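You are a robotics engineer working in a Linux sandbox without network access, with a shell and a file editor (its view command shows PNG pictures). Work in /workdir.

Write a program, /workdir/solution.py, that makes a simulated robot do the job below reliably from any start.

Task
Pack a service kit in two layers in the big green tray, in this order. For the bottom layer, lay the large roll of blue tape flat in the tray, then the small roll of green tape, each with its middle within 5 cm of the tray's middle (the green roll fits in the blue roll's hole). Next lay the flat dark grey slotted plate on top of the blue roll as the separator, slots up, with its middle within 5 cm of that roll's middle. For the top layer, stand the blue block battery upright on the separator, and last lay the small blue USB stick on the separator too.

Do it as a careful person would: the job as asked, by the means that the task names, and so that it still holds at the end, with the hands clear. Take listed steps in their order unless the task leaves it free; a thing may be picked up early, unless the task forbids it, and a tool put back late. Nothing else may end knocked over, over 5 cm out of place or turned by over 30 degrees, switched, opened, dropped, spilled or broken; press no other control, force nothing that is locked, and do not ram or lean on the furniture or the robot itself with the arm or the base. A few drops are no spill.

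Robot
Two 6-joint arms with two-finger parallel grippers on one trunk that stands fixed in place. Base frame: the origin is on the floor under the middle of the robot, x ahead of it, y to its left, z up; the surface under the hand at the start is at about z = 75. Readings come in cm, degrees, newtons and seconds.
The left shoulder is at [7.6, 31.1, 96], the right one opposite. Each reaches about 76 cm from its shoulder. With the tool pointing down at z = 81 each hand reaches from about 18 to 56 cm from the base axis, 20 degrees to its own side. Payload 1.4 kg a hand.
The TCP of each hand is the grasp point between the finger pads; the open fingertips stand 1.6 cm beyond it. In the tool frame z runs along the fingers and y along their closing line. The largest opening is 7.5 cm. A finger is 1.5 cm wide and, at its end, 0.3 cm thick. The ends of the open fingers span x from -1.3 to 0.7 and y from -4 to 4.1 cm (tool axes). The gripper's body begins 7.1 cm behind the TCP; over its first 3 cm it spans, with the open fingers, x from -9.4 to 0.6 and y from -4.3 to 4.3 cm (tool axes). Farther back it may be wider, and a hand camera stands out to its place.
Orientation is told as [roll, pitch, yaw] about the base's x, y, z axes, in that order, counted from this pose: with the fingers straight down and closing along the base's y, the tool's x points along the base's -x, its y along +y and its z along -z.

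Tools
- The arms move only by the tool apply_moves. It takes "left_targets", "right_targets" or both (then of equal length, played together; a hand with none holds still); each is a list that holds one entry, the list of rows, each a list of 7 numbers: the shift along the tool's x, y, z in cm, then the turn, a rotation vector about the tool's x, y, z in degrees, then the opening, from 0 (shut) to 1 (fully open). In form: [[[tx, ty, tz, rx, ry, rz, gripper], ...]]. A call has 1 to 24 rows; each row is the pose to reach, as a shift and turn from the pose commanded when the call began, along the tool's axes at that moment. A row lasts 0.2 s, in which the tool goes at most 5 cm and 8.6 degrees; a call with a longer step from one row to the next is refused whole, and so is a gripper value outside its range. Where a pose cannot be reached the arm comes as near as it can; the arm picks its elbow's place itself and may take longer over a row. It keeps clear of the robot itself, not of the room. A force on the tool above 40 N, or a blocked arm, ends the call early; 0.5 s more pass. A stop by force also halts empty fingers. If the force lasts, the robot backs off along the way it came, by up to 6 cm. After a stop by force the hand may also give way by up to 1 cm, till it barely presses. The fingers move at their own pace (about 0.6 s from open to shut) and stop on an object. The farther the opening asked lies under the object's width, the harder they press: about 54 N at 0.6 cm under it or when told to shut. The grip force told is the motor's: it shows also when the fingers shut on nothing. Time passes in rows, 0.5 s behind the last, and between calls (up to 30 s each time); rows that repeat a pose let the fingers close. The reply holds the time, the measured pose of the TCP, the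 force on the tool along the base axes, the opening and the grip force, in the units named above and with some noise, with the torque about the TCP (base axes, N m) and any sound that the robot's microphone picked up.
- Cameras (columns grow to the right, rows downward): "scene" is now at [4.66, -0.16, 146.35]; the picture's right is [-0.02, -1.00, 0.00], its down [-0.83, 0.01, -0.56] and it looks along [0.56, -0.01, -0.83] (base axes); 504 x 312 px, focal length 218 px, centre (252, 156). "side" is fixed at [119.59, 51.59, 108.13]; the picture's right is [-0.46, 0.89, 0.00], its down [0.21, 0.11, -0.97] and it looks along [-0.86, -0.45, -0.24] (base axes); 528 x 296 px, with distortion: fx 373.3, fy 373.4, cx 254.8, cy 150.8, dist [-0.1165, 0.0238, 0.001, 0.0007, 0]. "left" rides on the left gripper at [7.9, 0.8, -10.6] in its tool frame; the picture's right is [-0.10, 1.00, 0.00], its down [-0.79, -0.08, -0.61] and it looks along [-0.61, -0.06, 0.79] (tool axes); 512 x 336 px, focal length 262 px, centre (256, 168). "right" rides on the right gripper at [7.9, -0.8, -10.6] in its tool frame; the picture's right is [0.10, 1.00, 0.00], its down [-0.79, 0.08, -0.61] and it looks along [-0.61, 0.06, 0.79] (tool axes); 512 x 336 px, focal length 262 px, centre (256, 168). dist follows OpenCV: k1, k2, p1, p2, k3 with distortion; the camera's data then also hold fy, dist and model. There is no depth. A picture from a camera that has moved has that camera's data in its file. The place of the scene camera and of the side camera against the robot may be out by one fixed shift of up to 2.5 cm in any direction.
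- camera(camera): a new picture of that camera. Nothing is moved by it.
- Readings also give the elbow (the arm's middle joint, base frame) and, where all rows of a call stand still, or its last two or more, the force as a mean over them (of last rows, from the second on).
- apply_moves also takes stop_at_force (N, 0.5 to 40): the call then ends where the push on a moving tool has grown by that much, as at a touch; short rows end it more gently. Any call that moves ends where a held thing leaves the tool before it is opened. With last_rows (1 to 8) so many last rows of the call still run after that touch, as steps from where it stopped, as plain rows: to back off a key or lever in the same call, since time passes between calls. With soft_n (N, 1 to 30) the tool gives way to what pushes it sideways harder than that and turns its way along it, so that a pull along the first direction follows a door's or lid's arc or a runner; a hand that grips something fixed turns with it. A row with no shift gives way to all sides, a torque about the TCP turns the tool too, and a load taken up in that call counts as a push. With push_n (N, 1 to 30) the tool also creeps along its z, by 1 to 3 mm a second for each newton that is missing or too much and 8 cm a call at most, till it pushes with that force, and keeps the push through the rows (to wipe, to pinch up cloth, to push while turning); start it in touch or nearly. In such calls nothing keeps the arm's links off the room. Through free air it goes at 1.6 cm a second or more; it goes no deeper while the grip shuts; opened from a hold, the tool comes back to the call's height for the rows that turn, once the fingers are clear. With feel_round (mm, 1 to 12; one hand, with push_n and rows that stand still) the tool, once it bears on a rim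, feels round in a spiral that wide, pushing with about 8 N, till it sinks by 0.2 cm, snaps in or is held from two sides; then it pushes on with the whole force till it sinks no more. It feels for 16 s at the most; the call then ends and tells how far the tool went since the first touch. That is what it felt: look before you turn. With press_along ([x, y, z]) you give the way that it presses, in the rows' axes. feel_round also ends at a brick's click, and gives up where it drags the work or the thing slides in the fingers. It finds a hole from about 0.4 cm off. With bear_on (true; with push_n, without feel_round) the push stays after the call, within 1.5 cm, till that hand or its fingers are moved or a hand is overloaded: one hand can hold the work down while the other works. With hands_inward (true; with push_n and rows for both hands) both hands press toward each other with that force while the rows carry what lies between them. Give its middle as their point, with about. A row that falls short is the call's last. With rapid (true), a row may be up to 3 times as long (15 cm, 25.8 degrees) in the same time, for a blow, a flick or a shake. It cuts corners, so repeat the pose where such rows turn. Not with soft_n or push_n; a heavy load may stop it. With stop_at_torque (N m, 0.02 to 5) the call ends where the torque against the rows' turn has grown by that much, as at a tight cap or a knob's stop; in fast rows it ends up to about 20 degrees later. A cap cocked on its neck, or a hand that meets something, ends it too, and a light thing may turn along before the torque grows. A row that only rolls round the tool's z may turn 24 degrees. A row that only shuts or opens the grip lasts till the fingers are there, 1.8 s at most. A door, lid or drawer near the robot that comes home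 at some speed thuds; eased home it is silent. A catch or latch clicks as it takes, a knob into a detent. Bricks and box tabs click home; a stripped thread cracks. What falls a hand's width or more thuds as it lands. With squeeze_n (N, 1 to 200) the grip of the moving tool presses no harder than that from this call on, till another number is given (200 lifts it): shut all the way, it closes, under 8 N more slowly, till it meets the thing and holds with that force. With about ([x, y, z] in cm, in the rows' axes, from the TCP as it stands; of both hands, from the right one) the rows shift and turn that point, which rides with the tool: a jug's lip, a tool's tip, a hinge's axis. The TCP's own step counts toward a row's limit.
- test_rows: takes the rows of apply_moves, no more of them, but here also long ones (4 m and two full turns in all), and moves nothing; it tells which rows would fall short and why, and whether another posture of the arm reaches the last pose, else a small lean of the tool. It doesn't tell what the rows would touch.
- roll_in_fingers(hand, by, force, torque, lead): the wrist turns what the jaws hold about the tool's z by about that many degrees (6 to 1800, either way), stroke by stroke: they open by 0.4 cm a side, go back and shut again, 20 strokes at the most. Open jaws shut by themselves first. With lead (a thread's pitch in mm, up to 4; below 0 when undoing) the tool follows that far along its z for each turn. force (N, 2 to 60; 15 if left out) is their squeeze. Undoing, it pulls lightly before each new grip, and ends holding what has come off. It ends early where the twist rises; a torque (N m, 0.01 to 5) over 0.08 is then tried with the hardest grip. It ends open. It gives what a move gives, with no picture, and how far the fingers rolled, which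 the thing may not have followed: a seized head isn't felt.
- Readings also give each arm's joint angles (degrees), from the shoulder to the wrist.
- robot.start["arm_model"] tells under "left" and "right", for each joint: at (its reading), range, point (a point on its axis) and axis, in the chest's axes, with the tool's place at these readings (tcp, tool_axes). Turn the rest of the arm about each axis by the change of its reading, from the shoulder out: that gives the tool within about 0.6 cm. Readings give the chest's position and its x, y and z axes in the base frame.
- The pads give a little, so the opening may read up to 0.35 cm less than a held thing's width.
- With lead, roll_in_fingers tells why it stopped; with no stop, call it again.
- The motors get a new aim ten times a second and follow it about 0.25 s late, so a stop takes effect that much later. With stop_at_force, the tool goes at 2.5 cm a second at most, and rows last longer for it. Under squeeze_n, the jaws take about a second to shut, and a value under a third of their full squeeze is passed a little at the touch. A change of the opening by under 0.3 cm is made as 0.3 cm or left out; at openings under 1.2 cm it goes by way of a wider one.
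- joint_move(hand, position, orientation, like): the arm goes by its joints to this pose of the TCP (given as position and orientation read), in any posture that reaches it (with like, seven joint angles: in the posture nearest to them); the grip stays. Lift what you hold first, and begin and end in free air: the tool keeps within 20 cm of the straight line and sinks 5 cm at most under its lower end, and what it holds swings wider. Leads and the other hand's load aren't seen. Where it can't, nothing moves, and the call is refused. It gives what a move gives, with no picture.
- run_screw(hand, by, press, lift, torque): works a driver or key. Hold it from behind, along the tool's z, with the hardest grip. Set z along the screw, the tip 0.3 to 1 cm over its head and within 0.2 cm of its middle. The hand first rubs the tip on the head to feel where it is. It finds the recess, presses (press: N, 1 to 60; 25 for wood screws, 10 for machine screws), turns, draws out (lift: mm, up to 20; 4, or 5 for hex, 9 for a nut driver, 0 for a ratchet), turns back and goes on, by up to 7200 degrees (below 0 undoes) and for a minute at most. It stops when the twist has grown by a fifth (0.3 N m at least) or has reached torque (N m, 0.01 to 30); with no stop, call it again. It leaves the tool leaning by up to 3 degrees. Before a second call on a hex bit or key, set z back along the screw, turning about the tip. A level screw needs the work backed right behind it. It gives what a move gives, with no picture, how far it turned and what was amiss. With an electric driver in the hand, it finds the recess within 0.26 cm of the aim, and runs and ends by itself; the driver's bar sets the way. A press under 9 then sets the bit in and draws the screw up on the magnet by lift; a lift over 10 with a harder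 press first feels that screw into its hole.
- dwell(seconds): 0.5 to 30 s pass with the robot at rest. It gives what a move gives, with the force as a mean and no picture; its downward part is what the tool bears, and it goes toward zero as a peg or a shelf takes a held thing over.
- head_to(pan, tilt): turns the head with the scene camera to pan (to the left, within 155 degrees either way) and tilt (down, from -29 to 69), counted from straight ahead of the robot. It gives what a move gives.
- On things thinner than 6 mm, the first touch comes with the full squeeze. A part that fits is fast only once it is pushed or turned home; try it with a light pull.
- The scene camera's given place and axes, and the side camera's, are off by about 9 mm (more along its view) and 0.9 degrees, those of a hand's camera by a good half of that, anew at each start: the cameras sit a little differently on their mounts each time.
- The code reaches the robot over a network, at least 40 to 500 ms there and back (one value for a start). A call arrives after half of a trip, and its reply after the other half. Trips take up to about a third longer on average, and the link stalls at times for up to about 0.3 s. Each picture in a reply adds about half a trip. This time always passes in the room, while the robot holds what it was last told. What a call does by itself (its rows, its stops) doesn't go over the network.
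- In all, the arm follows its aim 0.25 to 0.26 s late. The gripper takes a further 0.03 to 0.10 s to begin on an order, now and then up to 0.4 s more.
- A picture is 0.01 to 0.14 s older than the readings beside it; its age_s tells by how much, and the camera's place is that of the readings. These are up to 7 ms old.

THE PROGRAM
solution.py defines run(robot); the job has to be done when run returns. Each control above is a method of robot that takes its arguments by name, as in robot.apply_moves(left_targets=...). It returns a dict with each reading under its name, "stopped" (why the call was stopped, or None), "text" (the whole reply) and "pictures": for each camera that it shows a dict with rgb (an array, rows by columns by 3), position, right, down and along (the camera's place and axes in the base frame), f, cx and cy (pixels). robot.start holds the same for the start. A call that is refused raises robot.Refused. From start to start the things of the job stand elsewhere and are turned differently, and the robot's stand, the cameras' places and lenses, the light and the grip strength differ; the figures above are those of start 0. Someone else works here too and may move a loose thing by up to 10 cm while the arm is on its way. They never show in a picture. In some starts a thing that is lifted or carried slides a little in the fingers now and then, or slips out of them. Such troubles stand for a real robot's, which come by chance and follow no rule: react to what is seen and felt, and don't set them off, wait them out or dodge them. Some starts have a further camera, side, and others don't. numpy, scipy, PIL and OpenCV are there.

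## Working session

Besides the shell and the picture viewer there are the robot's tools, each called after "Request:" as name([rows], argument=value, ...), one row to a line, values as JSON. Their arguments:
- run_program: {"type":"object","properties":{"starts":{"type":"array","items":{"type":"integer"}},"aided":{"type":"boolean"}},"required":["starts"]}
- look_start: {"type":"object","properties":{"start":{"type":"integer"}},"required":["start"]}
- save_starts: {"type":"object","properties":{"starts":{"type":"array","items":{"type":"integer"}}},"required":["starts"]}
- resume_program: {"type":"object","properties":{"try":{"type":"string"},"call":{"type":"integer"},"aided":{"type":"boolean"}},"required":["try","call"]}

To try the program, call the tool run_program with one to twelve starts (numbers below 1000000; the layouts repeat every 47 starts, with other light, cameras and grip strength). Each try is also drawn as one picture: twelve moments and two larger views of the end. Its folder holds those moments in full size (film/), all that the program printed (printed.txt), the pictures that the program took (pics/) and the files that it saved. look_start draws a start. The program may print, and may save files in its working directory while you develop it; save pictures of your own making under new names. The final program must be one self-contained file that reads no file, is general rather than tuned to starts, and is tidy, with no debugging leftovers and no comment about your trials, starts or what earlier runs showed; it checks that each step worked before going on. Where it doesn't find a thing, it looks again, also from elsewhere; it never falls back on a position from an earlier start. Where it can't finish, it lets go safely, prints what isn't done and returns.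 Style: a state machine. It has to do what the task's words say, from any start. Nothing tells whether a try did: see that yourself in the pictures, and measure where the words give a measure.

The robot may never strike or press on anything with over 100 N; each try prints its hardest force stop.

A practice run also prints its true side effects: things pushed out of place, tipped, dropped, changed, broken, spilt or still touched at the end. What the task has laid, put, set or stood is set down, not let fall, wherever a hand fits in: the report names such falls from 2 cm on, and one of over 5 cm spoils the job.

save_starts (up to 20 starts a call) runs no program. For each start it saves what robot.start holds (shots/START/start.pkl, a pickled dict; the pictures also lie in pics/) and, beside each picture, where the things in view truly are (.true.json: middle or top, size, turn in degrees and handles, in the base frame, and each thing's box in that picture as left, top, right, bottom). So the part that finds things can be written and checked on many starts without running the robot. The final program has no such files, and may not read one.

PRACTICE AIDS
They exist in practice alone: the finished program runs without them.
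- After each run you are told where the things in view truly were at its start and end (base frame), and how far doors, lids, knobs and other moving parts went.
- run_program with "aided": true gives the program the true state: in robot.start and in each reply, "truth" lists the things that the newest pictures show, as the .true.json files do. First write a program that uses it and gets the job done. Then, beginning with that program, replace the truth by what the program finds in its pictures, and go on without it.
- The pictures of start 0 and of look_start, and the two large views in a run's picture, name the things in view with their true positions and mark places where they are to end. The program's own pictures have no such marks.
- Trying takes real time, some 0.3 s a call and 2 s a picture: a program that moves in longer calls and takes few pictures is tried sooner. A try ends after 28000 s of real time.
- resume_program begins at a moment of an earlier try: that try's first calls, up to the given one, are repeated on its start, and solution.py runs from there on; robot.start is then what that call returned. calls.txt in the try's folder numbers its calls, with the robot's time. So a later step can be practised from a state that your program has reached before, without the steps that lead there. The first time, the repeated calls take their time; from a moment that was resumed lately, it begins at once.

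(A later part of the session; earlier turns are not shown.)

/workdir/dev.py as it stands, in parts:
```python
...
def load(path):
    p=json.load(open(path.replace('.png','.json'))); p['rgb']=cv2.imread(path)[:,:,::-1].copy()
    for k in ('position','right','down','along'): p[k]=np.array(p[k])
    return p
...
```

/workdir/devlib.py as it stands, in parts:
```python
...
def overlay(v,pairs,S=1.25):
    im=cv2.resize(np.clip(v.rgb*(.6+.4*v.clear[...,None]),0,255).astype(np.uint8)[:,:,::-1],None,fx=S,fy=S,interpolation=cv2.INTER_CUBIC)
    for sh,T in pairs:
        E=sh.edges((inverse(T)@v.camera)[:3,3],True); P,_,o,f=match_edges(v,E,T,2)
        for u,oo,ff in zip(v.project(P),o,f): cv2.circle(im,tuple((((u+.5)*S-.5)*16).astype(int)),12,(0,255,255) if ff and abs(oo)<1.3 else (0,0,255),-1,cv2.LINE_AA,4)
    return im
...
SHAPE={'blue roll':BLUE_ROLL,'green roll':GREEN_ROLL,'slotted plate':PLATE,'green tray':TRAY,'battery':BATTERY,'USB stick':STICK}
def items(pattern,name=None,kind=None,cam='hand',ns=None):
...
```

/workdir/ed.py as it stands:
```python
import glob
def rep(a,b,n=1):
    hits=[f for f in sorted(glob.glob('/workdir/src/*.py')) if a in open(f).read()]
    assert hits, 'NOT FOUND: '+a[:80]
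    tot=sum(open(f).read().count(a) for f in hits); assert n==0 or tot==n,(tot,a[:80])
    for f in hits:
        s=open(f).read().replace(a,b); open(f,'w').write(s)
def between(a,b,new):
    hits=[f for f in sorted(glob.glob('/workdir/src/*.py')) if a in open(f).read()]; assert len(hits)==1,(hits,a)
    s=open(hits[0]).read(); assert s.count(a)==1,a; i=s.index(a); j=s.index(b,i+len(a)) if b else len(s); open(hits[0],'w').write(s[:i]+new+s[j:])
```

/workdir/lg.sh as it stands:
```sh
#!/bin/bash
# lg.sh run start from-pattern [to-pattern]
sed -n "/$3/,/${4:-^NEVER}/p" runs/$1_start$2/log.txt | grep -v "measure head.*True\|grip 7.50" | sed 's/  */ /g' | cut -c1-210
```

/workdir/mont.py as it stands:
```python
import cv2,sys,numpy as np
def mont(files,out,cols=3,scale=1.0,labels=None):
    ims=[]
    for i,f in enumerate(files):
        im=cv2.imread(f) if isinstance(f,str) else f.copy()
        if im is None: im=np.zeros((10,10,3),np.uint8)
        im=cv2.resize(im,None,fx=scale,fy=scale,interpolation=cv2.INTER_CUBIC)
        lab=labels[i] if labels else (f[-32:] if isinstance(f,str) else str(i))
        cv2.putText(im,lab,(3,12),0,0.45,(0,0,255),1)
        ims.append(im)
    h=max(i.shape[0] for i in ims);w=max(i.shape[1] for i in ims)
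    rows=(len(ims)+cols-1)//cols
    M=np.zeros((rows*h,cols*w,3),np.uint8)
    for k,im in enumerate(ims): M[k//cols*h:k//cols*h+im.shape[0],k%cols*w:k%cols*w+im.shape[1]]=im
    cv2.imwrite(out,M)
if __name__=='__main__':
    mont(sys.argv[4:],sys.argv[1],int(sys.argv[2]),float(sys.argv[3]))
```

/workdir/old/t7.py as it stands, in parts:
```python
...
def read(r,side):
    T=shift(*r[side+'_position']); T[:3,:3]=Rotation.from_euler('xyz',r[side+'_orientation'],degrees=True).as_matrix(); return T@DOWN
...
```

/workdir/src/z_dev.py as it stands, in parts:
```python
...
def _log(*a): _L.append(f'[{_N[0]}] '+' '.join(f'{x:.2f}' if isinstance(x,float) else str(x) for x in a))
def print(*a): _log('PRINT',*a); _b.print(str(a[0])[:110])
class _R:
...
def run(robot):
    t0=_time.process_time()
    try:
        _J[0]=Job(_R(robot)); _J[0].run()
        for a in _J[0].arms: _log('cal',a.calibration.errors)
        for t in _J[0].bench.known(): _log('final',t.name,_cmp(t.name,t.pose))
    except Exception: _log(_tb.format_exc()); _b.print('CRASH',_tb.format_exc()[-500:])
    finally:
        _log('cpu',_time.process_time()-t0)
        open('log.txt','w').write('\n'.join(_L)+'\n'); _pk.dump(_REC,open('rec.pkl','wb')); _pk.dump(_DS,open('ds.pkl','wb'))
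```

Request:
run_program(starts=[1,2,3,4,5,6,8,12,14,19,23,32], aided=true)

```text
start 1: the program ran to its end; ended at 368 s after 263 calls; force stops 0; side effects: none; picture: runs/009_start1/film.png
truly, at the start (base frame, cm): masking tape middle [54.4, 27.2, 76.2], turned 92.0 degrees; pass crate top [48.5, -1.9, 75.4], turned -95.0 degrees; insulating tape middle [40.3, 29.0, 75.9], turned 29.0 degrees; memory tray middle [38.4, -44.3, 75.5], turned -177.0 degrees; block battery middle [63.2, -35.1, 77.4], turned -131.0 degrees; usb stick middle [69.3, -27.9, 75.4], turned -118.0 degrees; pass tray middle [48.5, -1.9, 78.5], turned -95.0 degrees; bench brush middle [60.0, -43.0, 76.7], turned -90.0 degrees
truly, at the end (base frame, cm): masking tape middle [47.7, -2.1, 76.6], turned 73.0 degrees; pass crate top [48.5, -1.9, 75.4], turned -95.0 degrees; insulating tape middle [47.5, -2.2, 76.3], turned -14.0 degrees; memory tray middle [47.9, -2.7, 78.4], turned -147.0 degrees; block battery middle [48.2, -0.2, 81.3], turned -56.0 degrees; usb stick middle [46.7, -5.6, 79.4], turned -147.0 degrees; bench brush middle [60.0, -43.0, 76.7], turned -90.0 degrees; lot book middle [60.5, -57.0, 75.3], turned -90.0 degrees
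green roll, grasp: it is no longer where it was
green roll, set_down: it does not come to rest at the height of its place
USB stick, tug: it is no longer where it was

start 2: the program ran to its end; ended at 1726 s after 1320 calls; force stops 0; side effects: none; picture: runs/009_start2/film.png
truly, at the start (base frame, cm): masking tape middle [71.8, 30.5, 76.2], turned -115.0 degrees; pass crate top [48.1, 3.7, 75.4], turned -8.0 degrees; insulating tape middle [43.3, 33.9, 75.9], turned 29.0 degrees; memory tray middle [42.8, -23.3, 75.5], turned 88.0 degrees; block battery middle [56.7, -35.1, 77.4], turned 127.0 degrees; usb stick middle [73.7, -20.7, 75.4], turned 179.0 degrees; pass tray middle [48.1, 3.7, 78.5], turned -8.0 degrees
truly, at the end (base frame, cm): masking tape middle [71.9, 27.6, 76.2], turned -125.0 degrees; pass crate top [48.7, 3.4, 75.4], turned -8.0 degrees; insulating tape middle [43.3, 33.9, 75.9], turned 29.0 degrees; memory tray middle [42.8, -23.3, 75.5], turned 88.0 degrees; block battery middle [56.7, -35.1, 77.4], turned 127.0 degrees; usb stick middle [73.7, -20.7, 75.4], turned 179.0 degrees
truly, parts that move: parts scale tare button slides from 0 (shut) to 2 (open) mm: -0 at the start, -0 to -0 on the way, -0 at the end
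blue roll, set_down: it does not come to rest at the height of its place
blue roll, set_down: it does not come to rest at the height of its place
blue roll, set_down: it does not come to rest at the height of its place
blue roll, set_down: it does not come to rest at the height of its place
blue roll, set_down: it does not come to rest at the height of its place
blue roll, set_down: it does not come to rest at the height of its place
blue roll, set_down: it does not come to rest at the height of its place
blue roll, set_down: it does not come to rest at the height of its place
blue roll, set_down: it does not come to rest at the height of its place
blue roll, set_down: it does not come to rest at the height of its place
blue roll, set_down: it does not come to rest at the height of its place
blue roll, set_down: it does not come to rest at the height of its place
blue roll, set_down: it does not come to rest at the height of its place
blue roll, set_down: it does not come to rest at the height of its place
blue roll, set_down: it does not come to rest at the height of its place
blue roll, set_down: it does not come to rest at the height of its place
blue roll, set_down: it does not come to rest at the height of its place
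blue roll, set_down: it does not come to rest at the height of its place
blue roll, set_down: it does not come to rest at the height of its place
blue roll, set_down: it does not come to rest at the height of its place
blue roll, set_down: it does not come to rest at the height of its place
blue roll, set_down: it does not come to rest at the height of its place
blue roll, set_down: it does not come to rest at the height of its place
blue roll, set_down: it does not come to rest at the height of its place
blue roll, set_down: it does not come to rest at the height of its place
blue roll, set_down: it does not come to rest at the height of its place
blue roll, set_down: it does not come to rest at the height of its place
blue roll, set_down: it does not come to rest at the height of its place
Not done: the blue roll is not packed.
Not done: the green roll is not packed.
Not done: the slotted plate is not packed.
Not done: the battery is not packed.
Not done: the USB stick is not packed.

start 3: the program ran to its end; ended at 458 s after 297 calls; force stops 0; side effects: none; picture: runs/009_start3/film.png
truly, at the start (base frame, cm): masking tape middle [63.8, 45.2, 76.2], turned -76.0 degrees; pass crate top [50.1, 4.7, 75.4], turned 12.0 degrees; insulating tape middle [43.4, 34.0, 75.9], turned 26.0 degrees; memory tray middle [39.9, -37.8, 75.5], turned -157.0 degrees; block battery middle [54.1, -35.0, 77.4], turned -93.0 degrees; usb stick middle [75.4, -32.1, 75.4], turned 87.0 degrees; pass tray middle [50.1, 4.7, 78.5], turned 12.0 degrees; bench brush middle [65.0, -38.0, 76.7], turned -90.0 degrees
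truly, at the end (base frame, cm): masking tape middle [48.0, 3.1, 76.6], turned -127.0 degrees; pass crate top [50.1, 4.7, 75.4], turned 12.0 degrees; insulating tape middle [47.9, 3.5, 76.3], turned -22.0 degrees; memory tray middle [48.6, 2.7, 78.4], turned -170.0 degrees; block battery middle [51.1, 5.0, 81.3], turned -51.0 degrees; usb stick middle [49.3, 0.0, 79.4], turned 99.0 degrees
truly, parts that move: parts scale tare button slides from 0 (shut) to 2 (open) mm: -0 at the start, -0 to -0 on the way, -0 at the end
green roll, grasp: it is no longer where it was
USB stick, set_down: the slotted plate is not where it was
USB stick, set_down: the slotted plate is not where it was

start 4: the program ran to its end; ended at 828 s after 501 calls; force stops 0; side effects: none; picture: runs/009_start4/film.png
truly, at the start (base frame, cm): masking tape middle [60.9, 39.4, 76.2], turned 88.0 degrees; pass crate top [51.0, 12.0, 75.4], turned 177.0 degrees; insulating tape middle [44.9, 48.3, 75.9], turned 2.0 degrees; memory tray middle [43.7, -30.5, 75.5], turned 163.0 degrees; block battery middle [63.8, -9.7, 77.4], turned -35.0 degrees; usb stick middle [74.5, -9.9, 75.4], turned 97.0 degrees; pass tray middle [51.0, 12.0, 78.5], turned 177.0 degrees
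truly, at the end (base frame, cm): masking tape middle [49.3, 10.3, 76.6], turned 55.0 degrees; pass crate top [51.0, 12.0, 75.4], turned 177.0 degrees; insulating tape middle [48.9, 10.0, 76.3], turned -47.0 degrees; memory tray middle [49.8, 9.9, 78.4], turned -121.0 degrees; block battery middle [49.7, 13.4, 81.3], turned -32.0 degrees; usb stick middle [74.5, -9.9, 75.4], turned 98.0 degrees; bench brush middle [60.0, -33.0, 76.7], turned -90.0 degrees; lot book middle [60.5, -47.0, 75.3], turned -90.0 degrees
truly, parts that move: parts scale tare button slides from 0 (shut) to 2 (open) mm: -0 at the start, -0 to -0 on the way, -0 at the end
blue roll, grasp: it is no longer where it was
USB stick, grasp: the right arm does not reach there
USB stick, grasp: the right arm does not reach there
USB stick, grasp: the right arm does not reach there
USB stick, grasp: the right arm does not reach there
Not done: the USB stick is not packed.

start 5: the program ran to its end; ended at 331 s after 235 calls; force stops 0; side effects: none; picture: runs/009_start5/film.png
truly, at the start (base frame, cm): masking tape middle [57.9, 39.9, 76.2], turned -128.0 degrees; pass crate top [51.4, 10.5, 75.4], turned 178.0 degrees; insulating tape middle [37.9, 35.0, 75.9], turned 84.0 degrees; memory tray middle [41.4, -31.6, 75.5], turned 176.0 degrees; block battery middle [55.0, -28.3, 77.4], turned -157.0 degrees; usb stick middle [73.6, -16.6, 75.4], turned -21.0 degrees; pass tray middle [51.4, 10.5, 78.5], turned 178.0 degrees
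truly, at the end (base frame, cm): masking tape middle [49.9, 8.8, 76.6], turned -162.0 degrees; pass crate top [51.4, 10.5, 75.4], turned 178.0 degrees; insulating tape middle [49.9, 9.3, 76.3], turned 50.0 degrees; memory tray middle [49.7, 8.8, 78.4], turned -122.0 degrees; block battery middle [52.0, 9.4, 81.3], turned -122.0 degrees; usb stick middle [49.1, 11.2, 79.4], turned 58.0 degrees
truly, parts that move: parts scale tare button slides from 0 (shut) to 2 (open) mm: -0 at the start, -0 to -0 on the way, -0 at the end

start 6: the program ran to its end; ended at 570 s after 338 calls; force stops 0; side effects: none; picture: runs/009_start6/film.png
truly, at the start (base frame, cm): masking tape middle [56.3, 32.7, 76.2], turned -84.0 degrees; pass crate top [37.0, 5.0, 75.4], turned -90.0 degrees; insulating tape middle [35.0, 31.2, 75.9], turned 114.0 degrees; memory tray middle [38.6, -32.2, 75.5], turned -130.0 degrees; block battery middle [54.6, -12.8, 77.4], turned 103.0 degrees; usb stick middle [67.9, -16.3, 75.4], turned 87.0 degrees; pass tray middle [37.0, 5.0, 78.5], turned -90.0 degrees; bench brush middle [55.0, -38.0, 76.7], turned -90.0 degrees
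truly, at the end (base frame, cm): masking tape middle [36.5, 5.8, 76.6], turned -129.0 degrees; pass crate top [37.0, 5.0, 75.4], turned -90.0 degrees; insulating tape middle [36.2, 5.6, 76.3], turned 71.0 degrees; memory tray middle [36.8, 5.2, 78.4], turned -136.0 degrees; block battery middle [54.6, -12.8, 77.4], turned 103.0 degrees; usb stick middle [67.9, -16.3, 75.4], turned 87.0 degrees; bench brush middle [55.0, -38.0, 76.7], turned -90.0 degrees; lot book middle [55.5, -52.0, 75.3], turned -90.0 degrees
truly, parts that move: parts scale tare button slides from 0 (shut) to 2 (open) mm: -0 at the start, -0 to -0 on the way, -0 at the end
battery, inspect: it is not to be found
battery, grasp: it is no longer where it was
battery, grasp: it is no longer where it was
battery, grasp: it is no longer where it was
battery, grasp: it is no longer where it was
battery, grasp: it is no longer where it was
battery, grasp: it is no longer where it was
battery, grasp: it is no longer where it was
battery, grasp: it is no longer where it was
battery, grasp: it is no longer where it was
battery, grasp: it is no longer where it was
battery, grasp: it is no longer where it was
Not done: the battery is not packed.
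Not done: the USB stick is not packed.

start 8: the program ran to its end; ended at 576 s after 384 calls; force stops 0; side effects: none; picture: runs/009_start8/film.png
truly, at the start (base frame, cm): masking tape middle [59.1, 33.4, 76.2], turned -179.0 degrees; pass crate top [57.2, 7.2, 75.4], turned -1.0 degrees; insulating tape middle [36.4, 29.7, 75.9], turned 51.0 degrees; memory tray middle [48.3, -27.8, 75.5], turned -108.0 degrees; block battery middle [51.4, -13.2, 77.4], turned -94.0 degrees; usb stick middle [65.2, -22.3, 75.4], turned -95.0 degrees; pass tray middle [57.2, 7.2, 78.5], turned -1.0 degrees; bench brush middle [65.0, -33.0, 76.7], turned -90.0 degrees
truly, at the end (base frame, cm): masking tape middle [55.4, 5.5, 76.6], turned 136.0 degrees; pass crate top [57.2, 7.2, 75.4], turned -1.0 degrees; insulating tape middle [55.7, 5.9, 76.3], turned 22.0 degrees; memory tray middle [55.7, 5.4, 78.4], turned -128.0 degrees; block battery middle [56.2, 8.7, 81.3], turned -126.0 degrees; usb stick middle [52.6, 6.1, 79.4], turned -38.0 degrees
green roll, set_down: it does not come to rest at the height of its place
green roll, set_down: it does not come to rest at the height of its place
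green roll, set_down: it does not come to rest at the height of its place
green roll, set_down: it does not come to rest at the height of its place

start 12: the program ran to its end; ended at 378 s after 244 calls; force stops 0; side effects: none; picture: runs/009_start12/film.png
truly, at the start (base frame, cm): masking tape middle [50.9, 41.3, 76.2], turned 109.0 degrees; pass crate top [44.9, 10.2, 75.4], turned 1.0 degrees; insulating tape middle [32.9, 42.5, 75.9], turned 84.0 degrees; memory tray middle [34.8, -21.3, 75.5], turned 97.0 degrees; block battery middle [46.2, -10.9, 77.4], turned -105.0 degrees; usb stick middle [56.7, -20.0, 75.4], turned -42.0 degrees; pass tray middle [44.9, 10.2, 78.5], turned 1.0 degrees
truly, at the end (base frame, cm): masking tape middle [43.0, 8.6, 76.6], turned 66.0 degrees; pass crate top [44.9, 10.2, 75.4], turned 1.0 degrees; insulating tape middle [42.9, 8.1, 76.3], turned 23.0 degrees; memory tray middle [43.3, 8.0, 78.4], turned 62.0 degrees; block battery middle [45.6, 8.7, 81.3], turned -117.0 degrees; usb stick middle [40.4, 6.4, 79.4], turned 61.0 degrees; bench brush middle [55.0, -38.0, 76.7], turned -90.0 degrees; lot book middle [55.5, -52.0, 75.3], turned -90.0 degrees; pass tray middle [44.9, 10.2, 78.5], turned 1.0 degrees
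truly, parts that move: parts scale tare button slides from 0 (shut) to 2 (open) mm: -0 at the start, -0 to -0 on the way, -0 at the end

start 14: the program ran to its end; ended at 399 s after 236 calls; force stops 0; side effects: none; picture: runs/009_start14/film.png
truly, at the start (base frame, cm): masking tape middle [63.4, 29.5, 76.2], turned 1.0 degrees; pass crate top [52.8, 1.7, 75.4], turned -164.0 degrees; insulating tape middle [35.2, 41.3, 75.9], turned 34.0 degrees; memory tray middle [36.3, -44.5, 75.5], turned 143.0 degrees; block battery middle [44.0, -23.9, 77.4], turned -45.0 degrees; usb stick middle [64.2, -31.9, 75.4], turned -168.0 degrees; pass tray middle [52.8, 1.7, 78.5], turned -164.0 degrees; bench brush middle [60.0, -43.0, 76.7], turned -90.0 degrees
truly, at the end (base frame, cm): masking tape middle [51.1, 0.4, 76.6], turned -44.0 degrees; pass crate top [52.8, 1.7, 75.4], turned -164.0 degrees; insulating tape middle [51.1, 0.1, 76.3], turned -29.0 degrees; memory tray middle [51.3, -0.1, 78.4], turned -156.0 degrees; block battery middle [53.3, 2.8, 81.3], turned -65.0 degrees; usb stick middle [50.6, -2.2, 79.4], turned -157.0 degrees; bench brush middle [60.0, -43.0, 76.7], turned -90.0 degrees; lot book middle [60.5, -57.0, 75.3], turned -90.0 degrees
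truly, parts that move: parts scale tare button slides from 0 (shut) to 2 (open) mm: -0 at the start, -0 to -0 on the way, -0 at the end
green roll, set_down: it does not come to rest at the height of its place
slotted plate, grasp: it is no longer where it was

start 19: the program ran to its end; ended at 751 s after 474 calls; force stops 5, the hardest at 40 N; side effects: none; picture: runs/009_start19/film.png
truly, at the start (base frame, cm): masking tape middle [56.5, 42.2, 76.2], turned -84.0 degrees; pass crate top [57.2, 10.0, 75.4], turned -12.0 degrees; insulating tape middle [39.1, 46.5, 75.9], turned -36.0 degrees; memory tray middle [41.1, -31.3, 75.5], turned 132.0 degrees; block battery middle [54.7, -12.5, 77.4], turned -174.0 degrees; usb stick middle [71.3, -13.5, 75.4], turned 134.0 degrees; pass tray middle [57.2, 10.0, 78.5], turned -12.0 degrees; bench brush middle [65.0, -33.0, 76.7], turned -90.0 degrees
truly, at the end (base frame, cm): masking tape middle [56.1, 8.2, 76.6], turned -93.0 degrees; pass crate top [57.2, 10.0, 75.4], turned -12.0 degrees; insulating tape middle [56.1, 7.8, 76.3], turned -78.0 degrees; memory tray middle [56.1, 7.9, 78.4], turned -135.0 degrees; block battery middle [55.7, 10.0, 81.3], turned -133.0 degrees; usb stick middle [71.3, -13.5, 75.4], turned 134.0 degrees; flux cleaner wick pot middle [84.0, -20.0, 79.9], turned 180.0 degrees; bench brush middle [65.0, -33.0, 76.7], turned -90.0 degrees; ink pad middle [82.0, -37.0, 75.8], turned -90.0 degrees; pass tray middle [57.2, 10.0, 78.5], turned -12.0 degrees; lot book middle [65.5, -47.0, 75.3], turned -90.0 degrees; rubber stamp middle [80.0, -50.0, 78.7], turned -90.0 degrees; steel parts dish middle [100.0, 7.0, 77.1], turned 180.0 degrees; blue lint-free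 wipe middle [108.8, -20.3, 75.1], its own corners [[120.2, -9.2, 75.1], [98.5, -8.6, 75.2], [97.8, -30.6, 75.2], [119.6, -31.2, 75.1]], 100% lying open
truly, parts that move: parts scale tare button slides from 0 (shut) to 2 (open) mm: -0 at the start, -0 to -0 on the way, -0 at the end
green roll, set_down: it does not come to rest at the height of its place
green roll, set_down: it does not come to rest at the height of its place
slotted plate, grasp: it is no longer where it was
battery, grasp: it is no longer where it was
battery, grasp: it is no longer where it was
battery, grasp: it is no longer where it was
battery, grasp: it is no longer where it was
battery, grasp: it is no longer where it was
battery, grasp: it is no longer where it was
USB stick, grasp: it is no longer where it was
USB stick, survey: the right arm stopped: stopped in row 9 (right hand): the force on the tool passed its limi
USB stick, grasp: the right arm stopped: stopped in row 15 (right hand): the arm was blocked; the commanded po
USB stick, grasp: it is no longer where it was
USB stick, survey: the right arm stopped: stopped in row 8 (right hand): the force on the tool passed its limi
USB stick, grasp: it is no longer where it was
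USB stick, grasp: it is no longer where it was
USB stick, grasp: it is no longer where it was
USB stick, grasp: the right arm stopped: stopped in row 12 (right hand): the arm was blocked; the commanded po
USB stick, grasp: it is no longer where it was
USB stick, survey: the right arm stopped: stopped in row 2 (right hand): the force on the tool passed its limi
USB stick, grasp: it is no longer where it was
USB stick, survey: the right arm stopped: stopped in row 1 (right hand): the force on the tool passed its limi
USB stick, grasp: it is no longer where it was
USB stick, grasp: it is no longer where it was
USB stick, finish: the right arm stopped: stopped in row 3 (right hand): the force on the tool passed its limi
Not done: the USB stick is not packed.

start 23: the program ran to its end; ended at 591 s after 351 calls; force stops 0; side effects: none; picture: runs/009_start23/film.png
truly, at the start (base frame, cm): masking tape middle [56.6, 38.5, 76.2], turned 90.0 degrees; pass crate top [47.0, 10.0, 75.4], turned -90.0 degrees; insulating tape middle [41.7, 49.9, 75.9], turned -111.0 degrees; memory tray middle [43.8, -27.5, 75.5], turned 94.0 degrees; block battery middle [54.6, -16.6, 77.4], turned -146.0 degrees; usb stick middle [68.1, -6.8, 75.4], turned 150.0 degrees; pass tray middle [47.0, 10.0, 78.5], turned -90.0 degrees
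truly, at the end (base frame, cm): masking tape middle [45.2, 8.3, 76.6], turned 60.0 degrees; pass crate top [47.0, 10.0, 75.4], turned -90.0 degrees; insulating tape middle [45.3, 8.8, 76.3], turned -170.0 degrees; memory tray middle [45.4, 7.9, 78.4], turned 29.0 degrees; block battery middle [47.2, 11.2, 81.3], turned -151.0 degrees; usb stick middle [68.1, -6.8, 75.4], turned 150.0 degrees; pass tray middle [47.0, 10.0, 78.5], turned -90.0 degrees
USB stick, tug: there is no way to get at it
USB stick, grasp: it is no longer where it was
USB stick, grasp: it is no longer where it was
USB stick, grasp: it is no longer where it was
USB stick, grasp: it is no longer where it was
USB stick, grasp: it is no longer where it was
USB stick, grasp: it is no longer where it was
USB stick, grasp: it is no longer where it was
USB stick, grasp: it is no longer where it was
USB stick, grasp: it is no longer where it was
USB stick, grasp: it is no longer where it was
USB stick, grasp: it is no longer where it was
USB stick, grasp: it is no longer where it was
USB stick, grasp: it is no longer where it was
USB stick, grasp: it is no longer where it was
Not done: the USB stick is not packed.

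start 32: the program ran to its end; ended at 413 s after 269 calls; force stops 0; side effects: none; picture: runs/009_start32/film.png
truly, at the start (base frame, cm): masking tape middle [53.7, 43.6, 76.2], turned 136.0 degrees; pass crate top [42.0, 9.7, 75.4], turned 1.0 degrees; insulating tape middle [36.6, 40.5, 75.9], turned 1.0 degrees; memory tray middle [35.9, -43.8, 75.5], turned -167.0 degrees; block battery middle [44.8, -17.8, 77.4], turned 92.0 degrees; usb stick middle [71.0, -10.0, 75.4], turned 45.0 degrees; pass tray middle [42.0, 9.7, 78.5], turned 1.0 degrees; bench brush middle [60.0, -38.0, 76.7], turned -90.0 degrees
truly, at the end (base frame, cm): masking tape middle [40.8, 7.6, 76.6], turned 92.0 degrees; pass crate top [42.0, 9.7, 75.4], turned 1.0 degrees; insulating tape middle [40.3, 7.4, 76.3], turned -54.0 degrees; memory tray middle [40.7, 7.1, 78.4], turned -114.0 degrees; block battery middle [40.4, 11.0, 81.3], turned 159.0 degrees; usb stick middle [39.0, 7.2, 79.4], turned 69.0 degrees; bench brush middle [60.0, -38.0, 76.7], turned -90.0 degrees; pass tray middle [42.0, 9.7, 78.5], turned 1.0 degrees; lot book middle [60.5, -52.0, 75.3], turned -90.0 degrees
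truly, parts that move: parts scale tare button slides from 0 (shut) to 2 (open) mm: -0 at the start, -0 to -0 on the way, -0 at the end
battery, set_down: the right arm does not reach there
battery, carry: the right arm does not reach there
```

```bash
cd /workdir && python3 - <<'E'
from ed import *
rep("def print(*a): _log('PRINT',*a); _b.print(str(a[0])[:110])","_P={}\ndef print(*a): _log('PRINT',*a); k=''.join(c for c in str(a[0]) if not c.isdigit()).replace('stopped: stopped in row','')[:90]; _P[k]=_P.get(k,0)+1")
rep("        _log('cpu',","        _b.print(' | '.join(f'{n}x {k}' for k,n in _P.items()))\n        _log('cpu',")
E
cat > tdn.py <<'E'
import sys,pickle,numpy as np
np.set_printoptions(precision=2,suppress=True,linewidth=200)
rec=pickle.load(open(f'runs/{sys.argv[1]}/rec.pkl','rb'))
for n in range(int(sys.argv[2]),int(sys.argv[3])+1):
    c,k,r=rec[n]
    if c!='apply_moves': print(n,c); continue
    s='left' if 'left_targets' in k else 'right'; rows=k[s+'_targets'][0]
    print(n,len(rows),np.array(r[s+'_position']),np.array(r[s+'_wrist_force']),np.array(r[s+'_joint angles'])[[1,3,4]],r[s+'_grip_width'])
E
./lg.sh 009 2 "PLAN blue" | head -24; ./lg.sh 009 8 "CARRY green" "VERIFY" | grep -v "RECOVER\|CARRY\|PRINT" | head -40
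```

```text
[7] PLAN blue roll
[7] plan left cost 3.35 lean 40.00 w 1.80 open 4.40 skew 0.00 q [ 1.91 72.82 42.35 23.17 80.65 -8.51] [ 37.08 46.34 104.96 -13.69 88.56 1.05] place [-1.78 -1.76 -1.85]
[7] GRASP blue roll
[11] measure hand blue roll True 1.00/0.9/0.83/1 [72.23 30.82 76.25] yaw -0 tilt 0 ERR [0.43 0.32 0.05] yaw 115 truetilt 0
[14] settle [0.03 0. 0.21]
[17] settle [-0.08 -0.09 -0.15]
[18] grip 0.00 1.58
[18] CARRY blue roll
[21] SET_DOWN blue roll
[23] heldfit 1.00/0.8/0.83/0 d [ 0.14 0.14 -0.01 0.03 -0.21 -0.06] [50.08 2.61 76.53] yaw -23 tilt 0 ERR [ 0.38 0.01 -0.17] yaw 120 truetilt 0
[28] settle [-0.75 0.31 -1.99]
[30] heldfit 1.00/0.8/0.84/0 d [ 0.14 0.02 -0.01 0. 0. 0.01] [50.74 2.56 76.33] yaw -23 tilt 0 ERR [ 0.34 0.16 -0.37] yaw 120 truetilt 0
[35] settle [-0.77 0.32 -2.53]
[43] touch [-1.07 -1.59 0.18 0.83 -0.37 2.99]
[43] PRINT blue roll, set_down: it does not come to rest at the height of its place
[43] RECOVER blue roll
[44] CARRY blue roll
[47] SET_DOWN blue roll
[49] heldfit 0.99/0.8/0.83/0 d [ 0.93 0.7 -0.01 -0.03 0.02 0.04] [50.11 2.71 76.58] yaw -23 tilt 1 ERR [ 0.31 0.01 -0.12] yaw 120 truetilt 1
[54] settle [-0.86 0.49 -1.98]
[56] heldfit 0.99/0.8/0.82/0 d [ 0.4 0.05 -0.02 0. 0. 0.02] [50.86 2.39 76.31] yaw -23 tilt 0 ERR [ 0.36 0.09 -0.29] yaw 120 truetilt 0
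[61] settle [-0.83 0.51 -2.55]
[69] touch [-0.74 -1.47 0.16 0.88 -0.43 3.05]
[69] PRINT blue roll, set_down: it does not come to rest at the height of its place
[54] SET_DOWN green roll
[56] heldfit 0.79/0.7/0.80/0 d [ 0.94 1.34 -0.03 -0.09 -0.05 -0.2 ] [55.24 5.25 81.81] yaw -30 tilt 2 ERR [ 0.04 -0.25 0.11] yaw -52 truetilt 2
[56] measure hand blue roll True 1.00/0.5/0.62/0 [55.48 5.23 76.97] yaw -46 tilt 0 ERR [ 0.08 -0.27 0.37] yaw 178 truetilt 0
[60] settle [-0.05 -0.04 0.05]
[62] heldfit 0.87/0.7/0.79/0 d [ 0.36 0.25 0.01 -0.05 0.01 0.03] [55.7 5.64 80.36] yaw -31 tilt 0 ERR [ 0.1 -0.06 0.36] yaw -53 truetilt 1
[62] measure hand blue roll True 1.00/0.5/0.64/0 [55.61 5.45 76.97] yaw -45 tilt 0 ERR [ 0.21 -0.05 0.37] yaw 179 truetilt 0
[64] settle [ 0.02 -0.01 -0.13]
[72] touch [-0.11 -0.83 0.06 0.07 0.01 2.38]
[76] SET_DOWN green roll
[78] heldfit 0.84/0.7/0.79/0 d [ 0.09 -0.27 0.02 0.02 -0. -0.01] [55.77 5.64 82.59] yaw -30 tilt 1 ERR [ 0.07 -0.26 0.19] yaw -52 truetilt 1
[78] measure hand blue roll True 1.00/0.5/0.51/0 [55.53 5.23 76.97] yaw -46 tilt 0 ERR [ 0.13 -0.27 0.37] yaw 178 truetilt 0
[83] settle [ 0.2 -0.05 0.39]
[85] heldfit 0.90/0.7/0.76/0 d [ 0.31 0.26 0. -0.04 0.01 0.03] [55.51 5.67 80.01] yaw -31 tilt 1 ERR [ 0.11 -0.23 0.41] yaw -52 truetilt 1
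[85] measure hand blue roll True 1.00/0.5/0.65/0 [55.57 5.29 76.97] yaw -46 tilt 0 ERR [ 0.17 -0.21 0.37] yaw 178 truetilt 0
[86] settle [-0.02 0.07 0.11]
[95] touch [-0.32 -0.42 -0.17 -0.03 -0.01 1.79]
[99] SET_DOWN green roll
[101] heldfit 0.99/0.7/0.85/0 d [ 0.22 -0.38 0.02 0.04 0.01 -0.03] [36.58 29.52 78.94] yaw -0 tilt 1 ERR [0.18 0.02 0.04] yaw -52 truetilt 1
[102] settle [ 0.04 -0.02 -0.03]
[104] heldfit 0.99/0.7/0.85/0 d [-0. 0.25 0.01 -0.04 -0.01 0.03] [36.41 29.67 77.21] yaw -0 tilt 0 ERR [ 0.11 -0.03 0.01] yaw -52 truetilt 0
[105] settle [-0.05 0.01 0.03]
[110] touch [ 0.12 0.22 0.15 -0.03 0.03 -0.01]
[111] grip 2.12 2.12
[112] settle [ 0.37 -0.15 1.13]
[112] VERIFY green roll
[137] SET_DOWN green roll
[139] heldfit 0.88/0.7/0.82/0 d [ 0.59 -0.15 0.03 -0.06 -0.04 -0.05] [55.5 5.57 82.06] yaw -30 tilt 1 ERR [-0. -0.23 0.16] yaw -53 truetilt 1
[139] measure hand blue roll True 1.00/0.5/0.62/0 [55.49 5.26 76.65] yaw -0 tilt 0 ERR [ 0.09 -0.24 0.05] yaw -136 truetilt 0
[142] settle [0.05 0.04 0.11]
[144] heldfit 0.90/0.7/0.80/0 d [ 0.28 0.13 -0. -0.04 0.01 0.03] [55.6 5.6 79.95] yaw -30 tilt 0 ERR [ 0.1 -0. -0.05] yaw -52 truetilt 1
[144] measure hand blue roll True 1.00/0.5/0.63/0 [55.61 5.48 76.65] yaw -0 tilt 0 ERR [ 0.21 -0.02 0.05] yaw -136 truetilt 0
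[149] settle [-0.06 0.11 0.05]
[152] touch [ 0.02 0.17 -0.3 -0.08 -0.07 2.8 ]
[156] SET_DOWN green roll
[158] heldfit 0.89/0.7/0.80/0 d [ 0.04 -0.31 -0.01 0.07 -0.01 -0.05] [55.47 5.66 81.08] yaw -31 tilt 1 ERR [ 0.17 -0.24 0.08] yaw -53 truetilt 1
[158] measure hand blue roll True 1.00/0.5/0.62/0 [55.52 5.28 76.65] yaw -0 tilt 0 ERR [ 0.12 -0.22 0.05] yaw -136 truetilt 0
[161] settle [ 0.02 -0.01 0.1 ]
[163] heldfit 0.88/0.7/0.80/0 d [ 0.16 0.23 0. -0.07 0.01 0.06] [55.64 5.67 80.02] yaw -30 tilt 0 ERR [ 0.04 -0.13 -0.08] yaw -53 truetilt 0
[163] measure hand blue roll True 1.00/0.5/0.64/0 [55.55 5.4 76.65] yaw -0 tilt 0 ERR [ 0.15 -0.1 0.05] yaw -136 truetilt 0
[166] settle [-0.08 0.06 -0.03]
```

```bash
cd /workdir && python3 tdn.py 009_start8 57 72; python3 tdn.py 009_start8 86 95; python3 tdn.py 009_start8 145 152;  python3 tdn.py 009_start8 164 186; python3 - <<'E'
exec(open('devlib.py').read())
ims=[];labs=[]
for p,ns in (('009_start2',[11,23]),('009_start8',[62,85])):
    for e in items(p,None,None,ns=ns):
        if e['kind']=='held' or e['n']==11: ims.append(overlay(e['view'],[(SHAPE[e['name']],e['guesses'][-1])],1.2)); labs.append(e['tag']+e['kind'])
mont(ims,'v/a.png',2,1,labs)
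E
```

```text
57 4 [53.76  3.72 81.02] [ 7.2 -3.5 -1.1] [59.8 53.7 44.6] 1.42
58 3 [53.85  3.68 81.4 ] [ 5.4 -3.7 -1.3] [59.2 54.3 44.1] 1.42
59 2 [53.96  3.74 81.55] [ 2.4 -2.2 -2.2] [59.  54.3 44.1] 1.42
60 2 [54.03  3.71 81.8 ] [-0.9  0.8 -2.2] [59.  53.8 44.5] 1.42
61 dwell
62 camera
63 2 [54.3   3.71 81.68] [ 0.8 -1.2 -0.4] [58.6 55.  42.8] 1.42
64 2 [54.14  3.9  81.37] [ 5.7 -3.9 -0.1] [58.5 55.8 42.4] 1.42
65 1 [54.15  3.89 81.35] [ 4.8 -2.8 -0.3] [58.5 55.8 42.4] 1.42
66 1 [54.18  3.87 81.34] [ 4.7 -2.7  0.8] [58.6 55.8 42.3] 1.42
67 1 [54.31  3.8  81.31] [ 3.6 -2.7  1.1] [58.6 55.9 41.8] 1.42
68 1 [54.12  3.96 80.81] [ 5.  -2.1 -0.8] [58.6 57.  41.1] 1.42
69 1 [54.17  3.93 80.8 ] [ 4.  -3.4 -0.7] [58.6 57.  40.9] 1.42
70 1 [54.09  3.98 80.49] [-4.7  3.2 -0.3] [58.6 57.6 40.3] 1.42
71 1 [54.17  3.91 80.52] [ 2.3 -1.9  0.8] [58.6 57.7 40.1] 1.42
72 1 [54.23  3.9  80.53] [ 3.4 -1.8 -0.6] [58.6 57.7 39.8] 1.42
86 2 [54.14  3.68 81.12] [ 6.5 -4.  -1.5] [58.9 55.6 42.1] 1.42
87 1 [54.11  3.68 81.06] [ 5.9 -2.2 -1.7] [58.9 55.8 42. ] 1.42
88 1 [54.22  3.67 81.06] [ 5.4 -3.3 -1.2] [58.9 55.8 41.8] 1.42
89 1 [54.22  3.68 80.93] [ 5.8 -2.7 -0.7] [58.9 56.1 41.4] 1.42
90 1 [54.09  3.71 80.56] [ 5.4 -2.5 -1. ] [58.9 57.  40.6] 1.42
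91 1 [54.12  3.73 80.54] [ 3.5 -2.5 -1. ] [58.9 57.  40.6] 1.42
92 1 [54.13  3.74 80.36] [ 4.8 -2.2 -0.3] [59.  57.4 40. ] 1.42
93 1 [54.05  3.82 79.99] [ 9.8 -6.3 -1.8] [58.9 58.3 39.2] 1.42
94 1 [54.04  3.78 79.91] [-0.4 -0.3 -1.1] [59.  58.3 39.2] 1.42
95 1 [54.09  3.74 79.92] [ 1.2 -1.8 -1.1] [59.  58.3 38.9] 1.42
145 2 [54.27  3.74 81.63] [ 1.1 -1.   1.9] [61.4 49.3 47.8] 1.39
146 2 [53.97  3.88 80.91] [ 1.2 -1.2  1.1] [61.4 50.9 46.8] 1.39
147 2 [54.05  3.92 80.55] [ 5.2 -2.9 -1. ] [61.4 51.7 45.6] 1.39
148 2 [54.06  3.96 80.88] [-3.4  0.6 -1.4] [61.4 51.  46.6] 1.39
149 2 [54.21  3.74 81.2 ] [ 2.9 -2.1 -0.4] [61.3 50.4 46.7] 1.39
150 1 [54.09  3.86 80.97] [ 5.  -4.2 -0.9] [61.3 50.9 46.5] 1.39
151 1 [54.1   3.88 80.95] [ 2.  -1.  -0.3] [61.4 50.9 46.5] 1.39
152 1 [54.07  3.78 80.94] [ 4.8 -1.4  0.1] [61.4 50.9 46.5] 1.39
164 3 [54.1   3.74 81.91] [-3.4  1.2 -0.8] [60.8 49.8 47.9] 1.39
165 2 [54.25  3.71 81.5 ] [ 1.6 -2.1  0.8] [60.9 50.7 46.6] 1.39
166 2 [54.19  3.71 81.32] [-2.3  0.9  0.6] [60.9 51.  46.3] 1.39
167 1 [54.2   3.69 81.27] [ 1.6 -0.9  2.3] [61.  51.1 46.1] 1.39
168 1 [54.02  3.74 80.9 ] [ 1.6 -0.5  1. ] [61.  51.8 45.7] 1.39
169 1 [54.03  3.74 80.74] [ 2.9 -2.   0.7] [61.  52.2 45.2] 1.39
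170 1 [54.11  3.73 80.69] [-4.1  1.1  0.3] [61.  52.2 45. ] 1.39
171 1 [54.16  3.67 80.68] [ 6.4 -2.8  1.1] [61.1 52.3 44.6] 1.39
172 dwell
173 7 [54.    3.83 86.51] [-2.3  1.5 -1.7] [60.2 40.4 58.2] 1.39
174 15 [35.9  27.14 87.18] [ 3.9 -0.2 -0.4] [  2.  128.1  28.8] 1.39
175 7 [36.15 27.17 80.98] [ 0.8 -0.4  3.5] [ 10.5 135.8  11.9] 1.39
176 dwell
177 camera
178 5 [35.98 27.25 78.95] [-2.3 -0.2  1.5] [ 14.3 137.1   7.5] 1.39
179 dwell
180 camera
181 2 [36.09 27.33 78.53] [-0.9  0.6  1.9] [ 15.2 137.3   6.2] 1.39
182 1 [36.15 27.32 78.32] [ 0.3 -0.1  2.2] [ 15.7 137.3   5.6] 1.39
183 1 [36.07 27.26 78.17] [-1.   0.6  1.8] [ 15.9 137.5   5.3] 1.39
184 1 [36.02 27.28 77.95] [-2.1 -0.1  2.6] [ 16.3 137.8   4.7] 1.39
185 1 [36.05 27.3  77.73] [0.5 0.7 1.5] [ 16.8 137.8   4.2] 1.39
186 1 [36.06 27.26 77.61] [-0.2 -0.4  1.2] [ 17.1 137.9   3.7] 1.39
```

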